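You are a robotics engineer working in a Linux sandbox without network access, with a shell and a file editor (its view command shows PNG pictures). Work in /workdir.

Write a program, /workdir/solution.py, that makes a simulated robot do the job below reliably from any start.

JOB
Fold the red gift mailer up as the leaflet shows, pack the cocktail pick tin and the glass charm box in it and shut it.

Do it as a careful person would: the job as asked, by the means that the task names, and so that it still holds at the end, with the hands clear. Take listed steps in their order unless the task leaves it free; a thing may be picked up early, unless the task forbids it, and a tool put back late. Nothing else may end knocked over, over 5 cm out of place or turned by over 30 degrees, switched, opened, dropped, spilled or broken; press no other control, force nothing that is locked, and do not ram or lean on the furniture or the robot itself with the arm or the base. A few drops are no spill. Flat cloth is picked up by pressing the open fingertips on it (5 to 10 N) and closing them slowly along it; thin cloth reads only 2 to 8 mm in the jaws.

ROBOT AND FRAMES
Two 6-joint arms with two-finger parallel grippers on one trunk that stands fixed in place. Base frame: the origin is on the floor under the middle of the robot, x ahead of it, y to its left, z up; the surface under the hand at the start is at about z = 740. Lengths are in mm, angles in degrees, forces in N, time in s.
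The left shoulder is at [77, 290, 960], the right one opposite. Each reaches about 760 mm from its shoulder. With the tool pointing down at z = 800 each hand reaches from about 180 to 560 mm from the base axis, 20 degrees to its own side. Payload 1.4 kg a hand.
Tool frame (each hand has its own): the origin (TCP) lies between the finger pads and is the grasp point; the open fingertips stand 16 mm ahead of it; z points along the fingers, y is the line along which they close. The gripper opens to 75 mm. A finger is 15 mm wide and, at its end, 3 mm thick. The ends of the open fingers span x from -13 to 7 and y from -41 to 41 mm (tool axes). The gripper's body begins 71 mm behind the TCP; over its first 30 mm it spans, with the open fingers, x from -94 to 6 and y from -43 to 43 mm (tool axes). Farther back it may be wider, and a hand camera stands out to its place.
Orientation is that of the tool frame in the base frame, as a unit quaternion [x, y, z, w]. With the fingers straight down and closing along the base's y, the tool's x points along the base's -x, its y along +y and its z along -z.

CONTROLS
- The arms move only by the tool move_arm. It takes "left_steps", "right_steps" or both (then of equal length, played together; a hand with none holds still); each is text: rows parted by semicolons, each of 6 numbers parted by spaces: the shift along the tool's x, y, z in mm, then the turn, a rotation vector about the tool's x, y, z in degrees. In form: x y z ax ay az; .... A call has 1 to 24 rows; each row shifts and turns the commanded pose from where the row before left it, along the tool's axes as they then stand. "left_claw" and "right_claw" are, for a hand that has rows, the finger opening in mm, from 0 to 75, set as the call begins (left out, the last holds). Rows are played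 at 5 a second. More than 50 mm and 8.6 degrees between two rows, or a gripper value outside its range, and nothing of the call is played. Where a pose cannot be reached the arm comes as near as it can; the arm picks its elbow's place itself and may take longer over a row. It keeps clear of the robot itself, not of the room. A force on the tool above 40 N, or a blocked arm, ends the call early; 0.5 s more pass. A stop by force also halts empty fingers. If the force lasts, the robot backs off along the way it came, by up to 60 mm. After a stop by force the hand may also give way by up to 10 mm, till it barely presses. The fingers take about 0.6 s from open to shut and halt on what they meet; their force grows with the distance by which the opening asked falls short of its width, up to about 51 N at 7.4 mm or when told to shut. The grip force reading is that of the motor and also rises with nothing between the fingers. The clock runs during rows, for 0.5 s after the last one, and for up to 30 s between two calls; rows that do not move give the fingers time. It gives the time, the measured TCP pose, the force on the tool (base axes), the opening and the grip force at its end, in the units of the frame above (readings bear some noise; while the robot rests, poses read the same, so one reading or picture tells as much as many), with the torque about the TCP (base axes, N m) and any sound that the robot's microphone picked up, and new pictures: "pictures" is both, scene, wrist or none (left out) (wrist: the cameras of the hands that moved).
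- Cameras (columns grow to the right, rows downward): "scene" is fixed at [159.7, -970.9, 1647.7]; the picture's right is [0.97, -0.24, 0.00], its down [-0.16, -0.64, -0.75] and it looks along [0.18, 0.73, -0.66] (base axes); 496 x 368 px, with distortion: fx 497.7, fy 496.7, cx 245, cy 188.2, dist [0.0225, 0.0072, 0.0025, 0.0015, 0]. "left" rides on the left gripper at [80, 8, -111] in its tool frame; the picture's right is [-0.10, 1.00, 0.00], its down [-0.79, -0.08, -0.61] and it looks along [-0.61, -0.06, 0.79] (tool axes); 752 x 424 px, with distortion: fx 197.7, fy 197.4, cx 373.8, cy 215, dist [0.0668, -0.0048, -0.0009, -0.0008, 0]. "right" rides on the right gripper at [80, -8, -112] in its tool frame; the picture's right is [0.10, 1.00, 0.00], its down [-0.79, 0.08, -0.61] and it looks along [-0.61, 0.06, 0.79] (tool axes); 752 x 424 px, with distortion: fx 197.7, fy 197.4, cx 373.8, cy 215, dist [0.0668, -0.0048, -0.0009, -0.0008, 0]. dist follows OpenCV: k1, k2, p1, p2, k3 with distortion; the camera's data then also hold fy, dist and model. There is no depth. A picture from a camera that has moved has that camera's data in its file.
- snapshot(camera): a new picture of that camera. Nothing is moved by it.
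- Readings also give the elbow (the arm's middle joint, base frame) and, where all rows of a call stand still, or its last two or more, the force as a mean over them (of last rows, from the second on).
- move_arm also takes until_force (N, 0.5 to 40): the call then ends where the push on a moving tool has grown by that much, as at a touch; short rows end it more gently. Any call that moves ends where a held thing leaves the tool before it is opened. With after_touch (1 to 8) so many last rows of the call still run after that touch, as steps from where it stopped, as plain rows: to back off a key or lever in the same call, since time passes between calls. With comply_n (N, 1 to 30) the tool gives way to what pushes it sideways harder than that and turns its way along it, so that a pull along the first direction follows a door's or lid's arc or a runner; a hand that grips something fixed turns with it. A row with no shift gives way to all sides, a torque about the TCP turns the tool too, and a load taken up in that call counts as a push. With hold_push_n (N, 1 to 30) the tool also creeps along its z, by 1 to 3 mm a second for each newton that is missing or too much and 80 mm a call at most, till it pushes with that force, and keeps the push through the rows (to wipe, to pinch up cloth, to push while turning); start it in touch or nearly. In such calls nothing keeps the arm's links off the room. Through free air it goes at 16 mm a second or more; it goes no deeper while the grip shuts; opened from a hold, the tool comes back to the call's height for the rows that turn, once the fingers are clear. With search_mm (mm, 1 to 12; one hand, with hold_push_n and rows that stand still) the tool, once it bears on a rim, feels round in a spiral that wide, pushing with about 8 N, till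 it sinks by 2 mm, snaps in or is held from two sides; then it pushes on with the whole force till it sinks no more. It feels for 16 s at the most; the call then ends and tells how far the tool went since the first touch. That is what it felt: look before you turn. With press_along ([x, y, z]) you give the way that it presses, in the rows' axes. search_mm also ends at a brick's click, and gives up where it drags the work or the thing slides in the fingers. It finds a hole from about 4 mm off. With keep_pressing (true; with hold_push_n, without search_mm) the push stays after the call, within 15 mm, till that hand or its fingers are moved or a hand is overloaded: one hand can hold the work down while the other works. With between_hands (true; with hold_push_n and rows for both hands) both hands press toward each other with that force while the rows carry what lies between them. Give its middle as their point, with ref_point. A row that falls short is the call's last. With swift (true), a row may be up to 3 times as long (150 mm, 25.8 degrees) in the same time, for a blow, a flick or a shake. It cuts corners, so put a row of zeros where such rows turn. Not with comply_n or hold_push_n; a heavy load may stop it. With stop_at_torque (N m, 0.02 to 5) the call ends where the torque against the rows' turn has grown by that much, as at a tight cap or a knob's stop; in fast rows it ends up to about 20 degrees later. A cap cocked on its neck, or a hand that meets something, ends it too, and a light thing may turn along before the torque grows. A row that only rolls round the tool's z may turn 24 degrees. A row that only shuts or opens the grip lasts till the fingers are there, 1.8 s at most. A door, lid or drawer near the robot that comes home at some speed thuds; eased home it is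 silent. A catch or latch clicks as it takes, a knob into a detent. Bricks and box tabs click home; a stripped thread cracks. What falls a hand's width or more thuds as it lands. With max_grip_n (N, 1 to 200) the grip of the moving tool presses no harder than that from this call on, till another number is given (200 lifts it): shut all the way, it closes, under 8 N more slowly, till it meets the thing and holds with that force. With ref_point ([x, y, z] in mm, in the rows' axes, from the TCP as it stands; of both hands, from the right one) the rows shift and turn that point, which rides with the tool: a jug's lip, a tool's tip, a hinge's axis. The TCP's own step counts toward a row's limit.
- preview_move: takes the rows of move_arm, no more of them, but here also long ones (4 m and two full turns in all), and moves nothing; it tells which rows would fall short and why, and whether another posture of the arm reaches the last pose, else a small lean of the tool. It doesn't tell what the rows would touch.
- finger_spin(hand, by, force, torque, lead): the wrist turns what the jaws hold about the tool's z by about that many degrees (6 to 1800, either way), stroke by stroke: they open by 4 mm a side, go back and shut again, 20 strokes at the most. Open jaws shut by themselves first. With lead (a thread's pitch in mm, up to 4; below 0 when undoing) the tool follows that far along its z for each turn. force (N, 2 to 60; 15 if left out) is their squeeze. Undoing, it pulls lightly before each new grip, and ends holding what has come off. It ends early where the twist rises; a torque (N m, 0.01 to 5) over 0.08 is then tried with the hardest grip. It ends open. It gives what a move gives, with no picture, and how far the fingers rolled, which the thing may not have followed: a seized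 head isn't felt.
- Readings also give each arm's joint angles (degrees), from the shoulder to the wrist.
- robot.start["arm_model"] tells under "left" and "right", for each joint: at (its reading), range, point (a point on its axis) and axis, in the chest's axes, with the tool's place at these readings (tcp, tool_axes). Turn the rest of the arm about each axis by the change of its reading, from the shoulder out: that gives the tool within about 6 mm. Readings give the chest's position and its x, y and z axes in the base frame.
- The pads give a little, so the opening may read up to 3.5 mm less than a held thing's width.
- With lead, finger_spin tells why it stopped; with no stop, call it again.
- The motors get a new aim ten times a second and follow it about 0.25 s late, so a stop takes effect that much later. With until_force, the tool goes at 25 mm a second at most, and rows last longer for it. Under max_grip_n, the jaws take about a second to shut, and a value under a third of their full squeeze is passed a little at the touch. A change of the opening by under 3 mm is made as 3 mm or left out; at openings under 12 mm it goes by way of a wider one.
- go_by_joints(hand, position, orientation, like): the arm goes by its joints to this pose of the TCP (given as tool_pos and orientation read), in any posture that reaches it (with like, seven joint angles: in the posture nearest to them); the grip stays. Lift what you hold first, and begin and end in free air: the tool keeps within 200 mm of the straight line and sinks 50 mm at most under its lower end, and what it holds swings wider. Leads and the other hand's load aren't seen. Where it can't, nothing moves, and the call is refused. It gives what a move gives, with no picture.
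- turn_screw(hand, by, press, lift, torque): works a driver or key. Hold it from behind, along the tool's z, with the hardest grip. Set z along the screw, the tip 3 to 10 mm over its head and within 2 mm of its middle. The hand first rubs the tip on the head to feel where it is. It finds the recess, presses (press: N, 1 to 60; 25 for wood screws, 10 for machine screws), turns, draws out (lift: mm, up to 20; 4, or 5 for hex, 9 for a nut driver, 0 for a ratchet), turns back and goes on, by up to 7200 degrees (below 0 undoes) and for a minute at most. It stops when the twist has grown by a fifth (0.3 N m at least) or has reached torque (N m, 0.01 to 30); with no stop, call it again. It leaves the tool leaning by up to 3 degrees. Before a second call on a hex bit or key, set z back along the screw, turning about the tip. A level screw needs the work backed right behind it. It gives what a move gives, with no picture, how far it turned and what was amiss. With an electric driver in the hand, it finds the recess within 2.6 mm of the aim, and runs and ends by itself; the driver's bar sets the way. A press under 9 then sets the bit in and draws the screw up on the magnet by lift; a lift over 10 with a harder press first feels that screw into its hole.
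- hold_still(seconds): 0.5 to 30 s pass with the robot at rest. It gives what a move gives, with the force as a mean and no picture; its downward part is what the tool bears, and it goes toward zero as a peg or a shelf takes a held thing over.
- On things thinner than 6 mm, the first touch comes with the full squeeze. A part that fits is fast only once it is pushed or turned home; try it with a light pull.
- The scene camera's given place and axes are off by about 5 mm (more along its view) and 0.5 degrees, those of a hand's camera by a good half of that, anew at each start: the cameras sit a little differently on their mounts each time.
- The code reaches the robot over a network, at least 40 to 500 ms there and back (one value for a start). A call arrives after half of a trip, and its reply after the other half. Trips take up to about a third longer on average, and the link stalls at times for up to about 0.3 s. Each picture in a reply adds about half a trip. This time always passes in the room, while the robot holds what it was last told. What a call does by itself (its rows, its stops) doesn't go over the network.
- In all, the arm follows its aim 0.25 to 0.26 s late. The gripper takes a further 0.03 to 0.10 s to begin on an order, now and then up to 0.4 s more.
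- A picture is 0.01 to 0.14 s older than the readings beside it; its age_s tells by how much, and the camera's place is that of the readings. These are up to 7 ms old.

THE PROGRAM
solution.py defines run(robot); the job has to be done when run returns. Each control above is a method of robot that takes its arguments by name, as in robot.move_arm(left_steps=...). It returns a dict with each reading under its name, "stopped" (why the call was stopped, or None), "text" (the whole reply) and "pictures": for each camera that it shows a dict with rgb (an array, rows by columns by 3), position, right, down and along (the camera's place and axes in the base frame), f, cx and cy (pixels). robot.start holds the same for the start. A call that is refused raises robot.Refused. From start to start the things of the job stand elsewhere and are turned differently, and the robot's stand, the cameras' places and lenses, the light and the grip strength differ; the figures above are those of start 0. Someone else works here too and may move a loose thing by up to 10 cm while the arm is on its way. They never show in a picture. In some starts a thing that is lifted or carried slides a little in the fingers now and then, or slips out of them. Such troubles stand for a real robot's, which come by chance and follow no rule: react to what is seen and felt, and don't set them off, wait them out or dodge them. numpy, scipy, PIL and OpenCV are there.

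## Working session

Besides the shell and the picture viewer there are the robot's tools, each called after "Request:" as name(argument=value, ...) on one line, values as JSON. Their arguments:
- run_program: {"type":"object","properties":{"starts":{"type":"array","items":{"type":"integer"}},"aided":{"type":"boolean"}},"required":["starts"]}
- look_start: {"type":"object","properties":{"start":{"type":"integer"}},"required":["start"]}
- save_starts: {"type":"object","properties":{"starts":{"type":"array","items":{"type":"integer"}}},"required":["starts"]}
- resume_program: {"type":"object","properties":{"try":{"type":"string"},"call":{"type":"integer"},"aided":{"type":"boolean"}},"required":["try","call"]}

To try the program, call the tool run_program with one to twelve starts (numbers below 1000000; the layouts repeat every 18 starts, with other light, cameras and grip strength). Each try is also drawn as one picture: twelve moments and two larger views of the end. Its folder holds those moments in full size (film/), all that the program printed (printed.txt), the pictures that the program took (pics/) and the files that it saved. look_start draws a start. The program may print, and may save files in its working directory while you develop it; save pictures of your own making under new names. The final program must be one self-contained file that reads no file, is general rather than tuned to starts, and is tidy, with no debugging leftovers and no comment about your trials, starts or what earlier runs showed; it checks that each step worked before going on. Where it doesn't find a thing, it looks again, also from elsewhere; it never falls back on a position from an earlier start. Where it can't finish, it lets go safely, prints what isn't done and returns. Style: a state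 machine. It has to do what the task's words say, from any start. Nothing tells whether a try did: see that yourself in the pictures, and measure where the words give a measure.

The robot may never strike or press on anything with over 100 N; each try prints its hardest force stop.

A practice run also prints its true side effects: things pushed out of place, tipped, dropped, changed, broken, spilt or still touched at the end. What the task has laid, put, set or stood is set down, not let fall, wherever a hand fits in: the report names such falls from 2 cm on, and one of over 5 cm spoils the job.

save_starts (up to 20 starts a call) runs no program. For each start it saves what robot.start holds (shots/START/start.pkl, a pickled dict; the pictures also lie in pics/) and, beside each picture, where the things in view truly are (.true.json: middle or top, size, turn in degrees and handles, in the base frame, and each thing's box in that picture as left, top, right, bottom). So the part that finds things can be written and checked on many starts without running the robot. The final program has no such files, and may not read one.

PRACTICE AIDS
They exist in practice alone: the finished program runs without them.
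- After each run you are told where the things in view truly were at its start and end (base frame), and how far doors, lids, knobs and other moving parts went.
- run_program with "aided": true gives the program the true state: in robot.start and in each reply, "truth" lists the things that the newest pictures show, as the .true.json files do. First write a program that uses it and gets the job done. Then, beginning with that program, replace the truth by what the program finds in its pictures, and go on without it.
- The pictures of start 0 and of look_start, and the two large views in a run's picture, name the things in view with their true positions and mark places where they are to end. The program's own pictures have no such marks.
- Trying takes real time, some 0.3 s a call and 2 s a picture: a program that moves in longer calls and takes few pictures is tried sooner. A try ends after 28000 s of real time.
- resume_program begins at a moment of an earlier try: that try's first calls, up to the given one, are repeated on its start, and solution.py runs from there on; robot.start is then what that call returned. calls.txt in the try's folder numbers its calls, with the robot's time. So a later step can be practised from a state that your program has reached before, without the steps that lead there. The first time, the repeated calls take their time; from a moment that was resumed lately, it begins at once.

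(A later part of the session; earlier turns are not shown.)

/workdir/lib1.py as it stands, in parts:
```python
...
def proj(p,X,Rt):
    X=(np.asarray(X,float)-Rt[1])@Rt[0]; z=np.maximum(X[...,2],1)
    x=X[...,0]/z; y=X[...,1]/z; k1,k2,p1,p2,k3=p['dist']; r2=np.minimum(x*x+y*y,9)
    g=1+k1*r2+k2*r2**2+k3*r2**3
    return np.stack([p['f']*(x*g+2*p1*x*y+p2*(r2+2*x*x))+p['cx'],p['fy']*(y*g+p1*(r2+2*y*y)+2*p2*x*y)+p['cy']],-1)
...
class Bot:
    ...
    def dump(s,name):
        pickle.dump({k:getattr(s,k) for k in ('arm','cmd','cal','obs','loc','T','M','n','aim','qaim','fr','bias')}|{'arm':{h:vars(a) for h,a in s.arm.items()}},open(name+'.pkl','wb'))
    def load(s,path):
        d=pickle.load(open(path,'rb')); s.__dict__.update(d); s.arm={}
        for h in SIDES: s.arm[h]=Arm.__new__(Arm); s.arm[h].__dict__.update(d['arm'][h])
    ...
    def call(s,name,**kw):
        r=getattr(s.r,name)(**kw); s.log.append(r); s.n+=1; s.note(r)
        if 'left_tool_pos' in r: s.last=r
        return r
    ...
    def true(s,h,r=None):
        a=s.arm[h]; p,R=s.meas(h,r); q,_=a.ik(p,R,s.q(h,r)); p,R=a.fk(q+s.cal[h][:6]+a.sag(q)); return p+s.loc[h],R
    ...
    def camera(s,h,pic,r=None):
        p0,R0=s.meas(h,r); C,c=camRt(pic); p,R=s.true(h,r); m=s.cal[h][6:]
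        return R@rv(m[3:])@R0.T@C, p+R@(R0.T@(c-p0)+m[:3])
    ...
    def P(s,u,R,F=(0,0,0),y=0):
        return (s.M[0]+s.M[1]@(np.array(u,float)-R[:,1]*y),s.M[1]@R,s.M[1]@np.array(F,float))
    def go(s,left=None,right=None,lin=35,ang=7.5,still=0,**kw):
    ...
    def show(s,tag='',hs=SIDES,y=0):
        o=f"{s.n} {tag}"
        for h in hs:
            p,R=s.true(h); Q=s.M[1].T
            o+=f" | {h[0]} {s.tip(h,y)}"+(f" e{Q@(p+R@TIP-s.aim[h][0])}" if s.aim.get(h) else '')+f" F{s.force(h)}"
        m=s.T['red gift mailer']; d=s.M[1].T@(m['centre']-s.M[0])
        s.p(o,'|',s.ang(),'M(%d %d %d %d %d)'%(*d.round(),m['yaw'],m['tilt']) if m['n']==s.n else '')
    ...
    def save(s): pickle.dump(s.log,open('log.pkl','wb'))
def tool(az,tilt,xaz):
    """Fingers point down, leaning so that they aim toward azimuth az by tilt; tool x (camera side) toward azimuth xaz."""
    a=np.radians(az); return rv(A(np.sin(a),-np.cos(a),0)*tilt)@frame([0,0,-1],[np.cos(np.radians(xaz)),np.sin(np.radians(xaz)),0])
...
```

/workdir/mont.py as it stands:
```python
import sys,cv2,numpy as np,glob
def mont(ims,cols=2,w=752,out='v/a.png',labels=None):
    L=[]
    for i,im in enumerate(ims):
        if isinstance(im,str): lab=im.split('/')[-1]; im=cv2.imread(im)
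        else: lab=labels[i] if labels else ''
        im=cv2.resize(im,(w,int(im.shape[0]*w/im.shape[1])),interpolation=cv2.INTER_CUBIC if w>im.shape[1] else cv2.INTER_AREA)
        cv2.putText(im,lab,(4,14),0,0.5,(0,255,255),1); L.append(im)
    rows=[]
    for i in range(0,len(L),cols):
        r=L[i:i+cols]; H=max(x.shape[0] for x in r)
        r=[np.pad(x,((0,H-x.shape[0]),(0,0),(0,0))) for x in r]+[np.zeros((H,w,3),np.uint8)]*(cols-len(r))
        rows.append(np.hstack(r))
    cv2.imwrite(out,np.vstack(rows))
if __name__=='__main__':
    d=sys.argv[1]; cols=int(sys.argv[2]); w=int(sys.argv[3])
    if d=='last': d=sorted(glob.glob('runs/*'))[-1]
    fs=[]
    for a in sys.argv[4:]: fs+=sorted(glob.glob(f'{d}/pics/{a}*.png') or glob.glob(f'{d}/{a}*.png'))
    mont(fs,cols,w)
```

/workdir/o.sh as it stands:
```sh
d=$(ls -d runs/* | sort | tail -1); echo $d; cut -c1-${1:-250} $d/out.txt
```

```bash
cd /workdir; sh o.sh; ls $(ls -d runs/* | tail -1)/pics | grep png | tr '\n' ' '
```

```text
runs/009_start10
13 hold | l [-67.5 -25.    4.4] e[-7.5 -5.   1.4] F[  3.2   0.2 -17.1] | r [197.9 -83.2  60.1] e[-2.1 -3.2  0.1] F[-1.1 -0.1 -3.5] |  M(0 0 1 -83 0)
17 ear push | r [140.7 -89.2   1.9] e[-0.3 -4.1  2. ] F[-6.6  0.2 -7.2] |  M(0 0 1 -83 0)
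18    lift | r [130.6 -89.3  34.8] e[ 4.5 -4.2 -2.6] F[-4.2  0.7 -0.8] | rfe=37 M(0 0 1 -83 0)
19    rel | r [135.8 -82.7  45.8] e[1.2 2.3 1.1] F[0.  0.2 2.2] | rfe=13 M(0 0 1 -83 0)
21 under | r [157.8 -82.1   5.1] e[2.8 2.9 1.1] F[-1.5  0.3 -1.2] | rfe=13 M(0 0 1 -83 0)
22    fold | r [112.3 -84.9  33.1] e[ 2.3  0.1 -1.6] F[-3.8  0.7 -1.6] | rfe=58 M(0 0 1 -83 0)
23    back | r [132.2 -81.5   1.2] e[ 2.2  3.5 -1.8] F[-0.5  0.8  0.6] | rfe=27 M(0 0 1 -83 0)
24    fold | r [ 91.8 -82.8  36.4] e[ 1.8  2.2 -3.6] F[-2.  -0.3 -1.2] | rfe=91 M(0 0 1 -83 0)
25    back | r [131.4 -82.6   1.4] e[ 1.4  2.4 -1.6] F[-0.4  0.9  0.3] | rfe=44 M(0 0 1 -83 0)
26    fold | r [ 71.3 -83.9  33.6] e[ 1.3  1.1 -1.1] F[-4.2 -0.2 -3.5] | rfe=122 M(0 0 1 -83 0)
27    back | r [131.1 -82.8   1.1] e[ 1.1  2.2 -1.9] F[0.4 0.5 0.9] | rfe=62 M(0 0 1 -83 0)
32 side push | r [223.4  -1.5   2.8] e[ 0.5 -1.5  2.9] F[-5.9 -0.2 -7.2] | rfe=62 M(0 0 1 -83 0)
33    lift | r [187.4   4.5  65.6] e[-18.    4.5   0.6] F[-0.3 -0.2  0.4] | rfe=62 M(0 0 1 -83 0)
34    rel | r [217.9   2.8  71.1] e[2.  2.9 0.2] F[1.  0.1 2.2] | rfe=62 M(0 1 1 -83 0)
35 wait | r [202.5   4.5  75.9] e[2.2 4.5 1.6] F[ 0.8 -0.   1.3] | rfe=62 M(0 1 1 -83 0)
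024_right.png 026_right.png 044_right.png 046_right.png 
```

```bash
cd /workdir; cat > e8.py <<'E'
def run(robot):
    b=Bot(robot); b.load('/workdir/runs/009_start10/s1.pkl')
    R=tool(180,50,-90)
    b.go(right=[b.P([160,-85,60],R),b.P([140,-85,25],R)],right_claw=0,pictures='wrist')
    def fold(v,hinge,r,R,y,a0,a1,hold=0,F=0):
        way=[]
        for a in np.arange(a0,a1+1,10):
            t=np.radians(a); c,s=np.cos(t),np.sin(t); way.append(b.P([hinge+r*c,v,max(r*s,3)+2],tool(180,50 if a<110 else max(10,50-(a-110)*.7),-90),y=y))
        b.go(right=way+([way[-1][:2]+(A(0,0,-F),)] if F else []),lin=15); b.show('   fold',['right'],y)
        if hold: b.call('hold_still',seconds=hold); b.show('   held',['right'],y)
        b.go(right=way[::-1],lin=15); b.show('   back',['right'],y)
    fold(-85,90,40,R,0,30,120); fold(-85,90,40,R,0,30,120); fold(-85,90,40,R,0,30,120,20)
    b.call('hold_still',seconds=20); b.show('wait',['right'])
    fold(-85,90,40,R,0,30,150); fold(-85,90,40,R,0,30,180); fold(-85,90,40,R,0,30,180,10,6)
    b.call('hold_still',seconds=20); b.show('wait',['right'])
    b.go(right=b.P([140,-85,25],R),pictures='both')
    b.dump('s1');b.save()
E
cat lib1.py e8.py > solution.py; tail -1 runs/009_start10/calls.txt
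```

```text
35 80.4 s hold_still
```

Request:
resume_program(try="runs/009_start10", call=35, aided=true)

```text
start 10: the program ran to its end; ended at 195 s after 18 calls; force stops 0; side effects: gift box is still touched; gift box front is still touched; picture: runs/010_start10/film.png
truly, at the start (base frame, mm): red gift mailer middle [364.0, 6.0, 741.0], turned -83.0 degrees; cocktail pick tin middle [413.0, 258.0, 749.0], turned -40.0 degrees; red gift mailer inside top [368.0, 6.0, 743.0], turned -83.0 degrees; glass charm box middle [423.0, -311.0, 750.0], turned -116.0 degrees; red gift mailer left wall top middle [344.0, 165.0, 741.0], turned to 0.0 degrees (shut 90.0, open 0.0); red gift mailer left inner wall middle [340.0, 199.0, 741.0], turned to 0.0 degrees (shut 90.0, open 0.0); red gift mailer right front ear middle [293.0, -119.0, 741.0], turned to -0.0 degrees (shut 90.0, open 0.0); red gift mailer left outer wall middle [349.0, 130.0, 741.0], turned to -0.0 degrees (shut 90.0, open 0.0); red gift mailer right outer wall middle [380.0, -118.0, 741.0], turned to -0.0 degrees (shut 90.0, open 0.0); red gift mailer right wall top middle [384.0, -153.0, 741.0], turned to 0.0 degrees (shut 90.0, open 0.0); red gift mailer right inner wall middle [389.0, -187.0, 741.0], turned to 0.0 degrees (shut 90.0, open 0.0); red gift mailer left back ear middle [436.0, 131.0, 741.0], turned to 0.0 degrees (shut 90.0, open 0.0); red gift mailer left front ear middle [264.0, 109.0, 741.0], turned to -0.0 degrees (shut 90.0, open 0.0); red gift mailer front wall middle [277.0, -5.0, 741.0], turned to 0.0 degrees (shut 90.0, open 0.0); red gift mailer right back ear middle [465.0, -97.0, 741.0], turned to 0.0 degrees (shut 90.0, open 0.0); red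 gift mailer left lid wing middle [525.0, 132.0, 741.0], turned to 0.0 degrees (shut 90.0, open 0.0)
truly, at the end (base frame, mm): red gift mailer middle [365.0, 6.0, 741.0], turned -83.0 degrees; cocktail pick tin middle [413.0, 258.0, 749.0], turned -40.0 degrees; red gift mailer inside top [369.0, 6.0, 743.0], turned -83.0 degrees; glass charm box middle [423.0, -311.0, 750.0], turned -116.0 degrees; red gift mailer left outer wall middle [350.0, 130.0, 741.0], turned to 0.0 degrees (shut 90.0, open 0.0); red gift mailer right front ear middle [289.0, -88.0, 766.0], turned to 103.6 degrees (shut 90.0, open 0.0); red gift mailer left front ear middle [265.0, 109.0, 742.0], turned to 0.0 degrees (shut 90.0, open 0.0); red gift mailer right wall top middle [384.0, -153.0, 741.0], turned to -0.0 degrees (shut 90.0, open 0.0); red gift mailer right outer wall middle [380.0, -119.0, 741.0], turned to -0.0 degrees (shut 90.0, open 0.0); red gift mailer left wall top middle [345.0, 164.0, 741.0], turned to -0.0 degrees (shut 90.0, open 0.0); red gift mailer right inner wall middle [389.0, -187.0, 741.0], turned to 0.0 degrees (shut 90.0, open 0.0); red gift mailer front wall middle [278.0, -5.0, 741.0], turned to 0.0 degrees (shut 90.0, open 0.0); red gift mailer left back ear middle [437.0, 130.0, 742.0], turned to 0.0 degrees (shut 90.0, open 0.0); red gift mailer left inner wall middle [341.0, 198.0, 741.0], turned to -0.0 degrees (shut 90.0, open 0.0); red gift mailer back wall middle [452.0, 16.0, 741.0], turned to 0.0 degrees (shut 90.0, open 0.0); red gift mailer right back ear middle [465.0, -98.0, 742.0], turned to -0.0 degrees (shut 90.0, open 0.0)
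truly, parts that move: red gift mailer left wall top turns from 90 (shut) to 0 (open) degrees: 0 at the start, 0 to 0 on the way, -0 at the end; red gift mailer left inner wall turns from 90 (shut) to 0 (open) degrees: 0 at the start, 0 to 0 on the way, -0 at the end; red gift mailer right front ear turns from 90 (shut) to 0 (open) degrees: -0 at the start, -0 to 172 on the way, 103.6 at the end; red gift mailer left outer wall turns from 90 (shut) to 0 (open) degrees: -0 at the start, -0 to -0 on the way, 0 at the end; red gift mailer right outer wall turns from 90 (shut) to 0 (open) degrees: -0 at the start, -0 to -0 on the way, -0 at the end; red gift mailer right wall top turns from 90 (shut) to 0 (open) degrees: 0 at the start, 0 to 0 on the way, -0 at the end; red gift mailer right inner wall turns from 90 (shut) to 0 (open) degrees: 0 at the start, 0 to 0 on the way, 0 at the end; red gift mailer left back ear turns from 90 (shut) to 0 (open) degrees: 0 at the start, 0 to 0 on the way, 0 at the end
```

```bash
cd /workdir; sh o.sh; ls $(ls -d runs/* | tail -1)/pics | grep png | tr '\n' ' '
```

```text
runs/010_start10
37    fold | r [ 73.2 -85.5  37.9] e[ 3.2 -0.5  1.3] F[-3.2 -0.1 -2.9] | rfe=118 M(0 1 1 -83 0)
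38    back | r [126.6 -80.9  22. ] e[ 1.9  4.1 -0. ] F[-0.  -0.5  0.4] | rfe=63 M(0 1 1 -83 0)
39    fold | r [ 73.4 -85.2  37.2] e[ 3.4 -0.2  0.5] F[-3.1 -0.3 -2.9] | rfe=118 M(0 1 1 -83 0)
40    back | r [128.4 -82.5  21.3] e[ 3.8  2.5 -0.7] F[-1.3 -0.3 -0.1] | rfe=65 M(0 1 1 -83 0)
41    fold | r [ 71.8 -84.2  36.5] e[ 1.8  0.8 -0.2] F[-1.7 -0.1 -1.4] | rfe=121 M(0 1 1 -83 0)
42    held | r [ 70.9 -83.   37.8] e[0.9 2.  1.1] F[-1.6 -0.1 -1.5] | rfe=121 M(0 1 1 -83 0)
43    back | r [127.9 -81.   20. ] e[ 3.2  4.  -2. ] F[-0.8 -0.6 -0.1] | rfe=71 M(0 1 1 -83 0)
44 wait | r [128.4 -79.8  20. ] e[ 3.8  5.2 -2. ] F[-1.4 -0.6 -0.6] | rfe=71 M(0 1 1 -83 0)
45    fold | r [ 55.8 -82.5  23.7] e[0.5 2.5 1.7] F[-2.  -0.5 -4.8] | rfe=150 M(0 1 1 -83 0)
46    back | r [127.5 -80.4  20.1] e[ 2.8  4.6 -1.9] F[-0.5 -0.5  0.2] | rfe=79 M(0 1 1 -83 0)
47    fold | r [ 51.2 -83.5  10. ] e[1.2 1.5 5. ] F[-1.7 -0.1 -6.6] | rfe=172 M(0 1 1 -83 0)
48    back | r [127.6 -80.7  20.2] e[ 3.   4.3 -1.8] F[-0.6 -0.5  0.3] | rfe=91 M(0 1 1 -83 0)
49    fold | r [ 51.1 -82.1   9.3] e[1.1 2.9 4.3] F[ -1.8  -0.2 -12.6] | rfe=172 M(0 1 1 -83 0)
50    held | r [ 51.1 -82.1   9.3] e[1.1 2.9 4.3] F[ -1.8  -0.2 -12.6] | rfe=172 M(0 1 1 -83 0)
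51    back | r [127.  -81.2  21.1] e[ 2.4  3.8 -0.9] F[-0.6 -0.2 -0. ] | rfe=103 M(0 1 1 -83 0)
52 wait | r [127.4 -79.8  21.1] e[ 2.8  5.2 -0.9] F[-1.2 -0.2 -0.5] | rfe=103 M(0 1 1 -83 0)
051_right.png 076_right.png 076_scene.png 
```

```bash
cd /workdir; cat > e9.py <<'E'
def run(robot):
    b=Bot(robot); b.load('/workdir/runs/004_start10/s0.pkl')
    L=b.P([-70,0,25],tool(0,0,-90))
    b.go(left=b.P([-130,20,30],tool(0,0,-90)),right=b.P([130,0,110],tool(0,0,-90)),right_claw=75)
    for xaz,u in ((-90,[70,20,100]),(0,[110,20,100])):
        for claw in (75,0):
            b.go(left=b.P([-110,30,25],tool(0,0,-100)),right=b.P(u,tool(0,0,xaz)),right_claw=claw,still=3,pictures='wrist'); b.show()
    b.go(left=b.P([-130,30,25],tool(0,0,-100)),right=b.P([70,20,100],tool(180,75,-90)),right_claw=0,still=3,pictures='both'); b.show()
    b.go(left=b.P([-130,30,25],tool(0,0,-100)),right=b.P([70,20,100],tool(180,75,-90)),right_claw=75,still=3,pictures='both'); b.show()
    b.save()
E
cat lib1.py e9.py > solution.py
```

```text
(no output)
```

Request:
resume_program(try="runs/004_start10", call=11)

```text
start 10: the program ran to its end; ended at 47 s after 7 calls; force stops 0; side effects: none; picture: runs/011_start10/film.png
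truly, at the start (base frame, mm): red gift mailer middle [364.0, 6.0, 741.0], turned -83.0 degrees; cocktail pick tin middle [413.0, 258.0, 749.0], turned -40.0 degrees; red gift mailer inside top [368.0, 6.0, 743.0], turned -83.0 degrees; glass charm box middle [423.0, -311.0, 750.0], turned -116.0 degrees; red gift mailer left wall top middle [344.0, 165.0, 741.0], turned to 0.0 degrees (shut 90.0, open 0.0); red gift mailer left inner wall middle [340.0, 199.0, 741.0], turned to 0.0 degrees (shut 90.0, open 0.0); red gift mailer right front ear middle [293.0, -119.0, 741.0], turned to -0.0 degrees (shut 90.0, open 0.0); red gift mailer left outer wall middle [349.0, 130.0, 741.0], turned to -0.0 degrees (shut 90.0, open 0.0); red gift mailer right outer wall middle [380.0, -118.0, 741.0], turned to -0.0 degrees (shut 90.0, open 0.0); red gift mailer right wall top middle [384.0, -153.0, 741.0], turned to 0.0 degrees (shut 90.0, open 0.0); red gift mailer right inner wall middle [389.0, -187.0, 741.0], turned to 0.0 degrees (shut 90.0, open 0.0); red gift mailer left back ear middle [436.0, 131.0, 741.0], turned to 0.0 degrees (shut 90.0, open 0.0); red gift mailer left front ear middle [264.0, 109.0, 741.0], turned to -0.0 degrees (shut 90.0, open 0.0); red gift mailer front wall middle [277.0, -5.0, 741.0], turned to 0.0 degrees (shut 90.0, open 0.0); red gift mailer right back ear middle [465.0, -97.0, 741.0], turned to 0.0 degrees (shut 90.0, open 0.0); red gift mailer left lid wing middle [525.0, 132.0, 741.0], turned to 0.0 degrees (shut 90.0, open 0.0)
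truly, at the end (base frame, mm): red gift mailer middle [364.0, 6.0, 741.0], turned -83.0 degrees; cocktail pick tin middle [413.0, 258.0, 749.0], turned -40.0 degrees; red gift mailer inside top [368.0, 6.0, 743.0], turned -83.0 degrees; glass charm box middle [423.0, -311.0, 750.0], turned -116.0 degrees; red gift mailer left outer wall middle [349.0, 130.0, 741.0], turned to -0.0 degrees (shut 90.0, open 0.0); red gift mailer left wall top middle [344.0, 165.0, 741.0], turned to 0.0 degrees (shut 90.0, open 0.0); red gift mailer left back ear middle [436.0, 131.0, 741.0], turned to 0.0 degrees (shut 90.0, open 0.0); red gift mailer left inner wall middle [340.0, 199.0, 741.0], turned to 0.0 degrees (shut 90.0, open 0.0); red gift mailer right outer wall middle [380.0, -118.0, 741.0], turned to -0.0 degrees (shut 90.0, open 0.0); red gift mailer left front ear middle [264.0, 109.0, 741.0], turned to -0.0 degrees (shut 90.0, open 0.0); red gift mailer right back ear middle [465.0, -97.0, 741.0], turned to 0.0 degrees (shut 90.0, open 0.0); red gift mailer right wall top middle [384.0, -153.0, 741.0], turned to 0.0 degrees (shut 90.0, open 0.0); red gift mailer back wall middle [452.0, 17.0, 741.0], turned to -0.0 degrees (shut 90.0, open 0.0); red gift mailer right front ear middle [293.0, -119.0, 741.0], turned to -0.0 degrees (shut 90.0, open 0.0); red gift mailer right inner wall middle [389.0, -187.0, 741.0], turned to 0.0 degrees (shut 90.0, open 0.0); red gift mailer left lid wing middle [525.0, 132.0, 741.0], turned to 0.0 degrees (shut 90.0, open 0.0)
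truly, parts that move: red gift mailer left wall top turns from 90 (shut) to 0 (open) degrees: 0 at the start, 0 to 0 on the way, 0 at the end; red gift mailer left inner wall turns from 90 (shut) to 0 (open) degrees: 0 at the start, 0 to 0 on the way, 0 at the end; red gift mailer right front ear turns from 90 (shut) to 0 (open) degrees: -0 at the start, -0 to -0 on the way, -0 at the end; red gift mailer left outer wall turns from 90 (shut) to 0 (open) degrees: -0 at the start, -0 to -0 on the way, -0 at the end; red gift mailer right outer wall turns from 90 (shut) to 0 (open) degrees: -0 at the start, -0 to -0 on the way, -0 at the end; red gift mailer right wall top turns from 90 (shut) to 0 (open) degrees: 0 at the start, 0 to 0 on the way, 0 at the end; red gift mailer right inner wall turns from 90 (shut) to 0 (open) degrees: 0 at the start, 0 to 0 on the way, 0 at the end; red gift mailer left back ear turns from 90 (shut) to 0 (open) degrees: 0 at the start, 0 to 0 on the way, 0 at the end
```

```bash
cd /workdir; sh o.sh 150; cat > t1.py <<'E'
from lib1 import *
from mont import mont
import glob
L=pickle.load(open(sorted(glob.glob('runs/*'))[-1]+'/log.pkl','rb'))
class Rb: start=L[0]
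b=Bot(Rb); b.load('runs/004_start10/s0.pkl'); ims=[]
for k,(plane,off) in zip((2,3,4,5),(('y',-37.5),('y',0),('x',0),('x',0))):
    r=L[k]; b.last=r
    pic=r['pictures']['left']; Rt=b.camera('left',pic); p,R=b.true('right'); print(k,R.T@(Rt[1]-p))
    sc=4
    x,z=np.meshgrid(np.arange(-130*sc,110*sc)/sc,np.arange(-150*sc,30*sc)/sc)
    X=np.stack([x,0*x+off,z],-1) if plane=='y' else np.stack([0*x+off,x,z],-1)
    q=proj(pic,X@R.T+p,Rt).astype(np.float32)
    im=cv2.remap((255*(pic['rgb']/255.)**.6).astype(np.uint8),q[...,0],q[...,1],cv2.INTER_CUBIC)[:,:,::-1].copy()
    for u in range(-120,110,20): cv2.line(im,((u+130)*sc,0),((u+130)*sc,999),(0,255,0) if u else (0,255,255),1)
    for u in range(-140,30,20): cv2.line(im,(0,(u+150)*sc),(999,(u+150)*sc),(0,255,0) if u else (0,255,255),1)
    ims.append(im)
mont(ims+[(255*(L[k]['pictures']['left']['rgb'][:,:,::-1]/255.)**.6).astype(np.uint8) for k in (2,7)],2,750)
E
python3 t1.py
```

```text
runs/011_start10
13  | l [-107.8   28.7   25.1] e[ 2.2 -1.3  0.1] F[-0.3 -0.4  0.7] | r [ 68.4  18.2 100.8] e[-1.6 -1.8  0.8] F[-0.1 -0.5  0.2] |  
14  | l [-107.7   28.7   25.1] e[ 2.3 -1.3  0.1] F[-0.4 -0.4  0.7] | r [ 68.4  18.4 100.2] e[-1.6 -1.6  0.2] F[-0.2 -0.4 -0.2] |  
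15  | l [-107.5   28.9   25.1] e[ 2.5 -1.1  0.1] F[-0.3 -0.4  0.6] | r [109.5  16.9  97.4] e[-0.5 -3.1 -2.6] F[-0.6  0.5  0.5] |  
16  | l [-107.5   28.9   25.1] e[ 2.5 -1.1  0.1] F[-0.3 -0.4  0.6] | r [109.6  16.7  97.4] e[-0.4 -3.3 -2.6] F[-0.6  0.2  1.3] |  
17  | l [-130.9   28.8   21.9] e[-0.9 -1.2 -3.1] F[-0.   0.5  2. ] | r [71.2 19.  96. ] e[ 1.2 -1.  -4. ] F[0.6 0.7 1.2] |  
18  | l [-131.    28.8   21.9] e[-1.  -1.2 -3.1] F[-0.   0.5  2. ] | r [71.4 16.6 96.7] e[ 1.4 -3.4 -3.3] F[0.  1.5 1. ] |  
2 [ 66.1 198.4 -32.3]
3 [ 66.4 198.2 -32.9]
4 [-239.1   64.7  -36.1]
5 [-239.2   64.3  -35.9]
```

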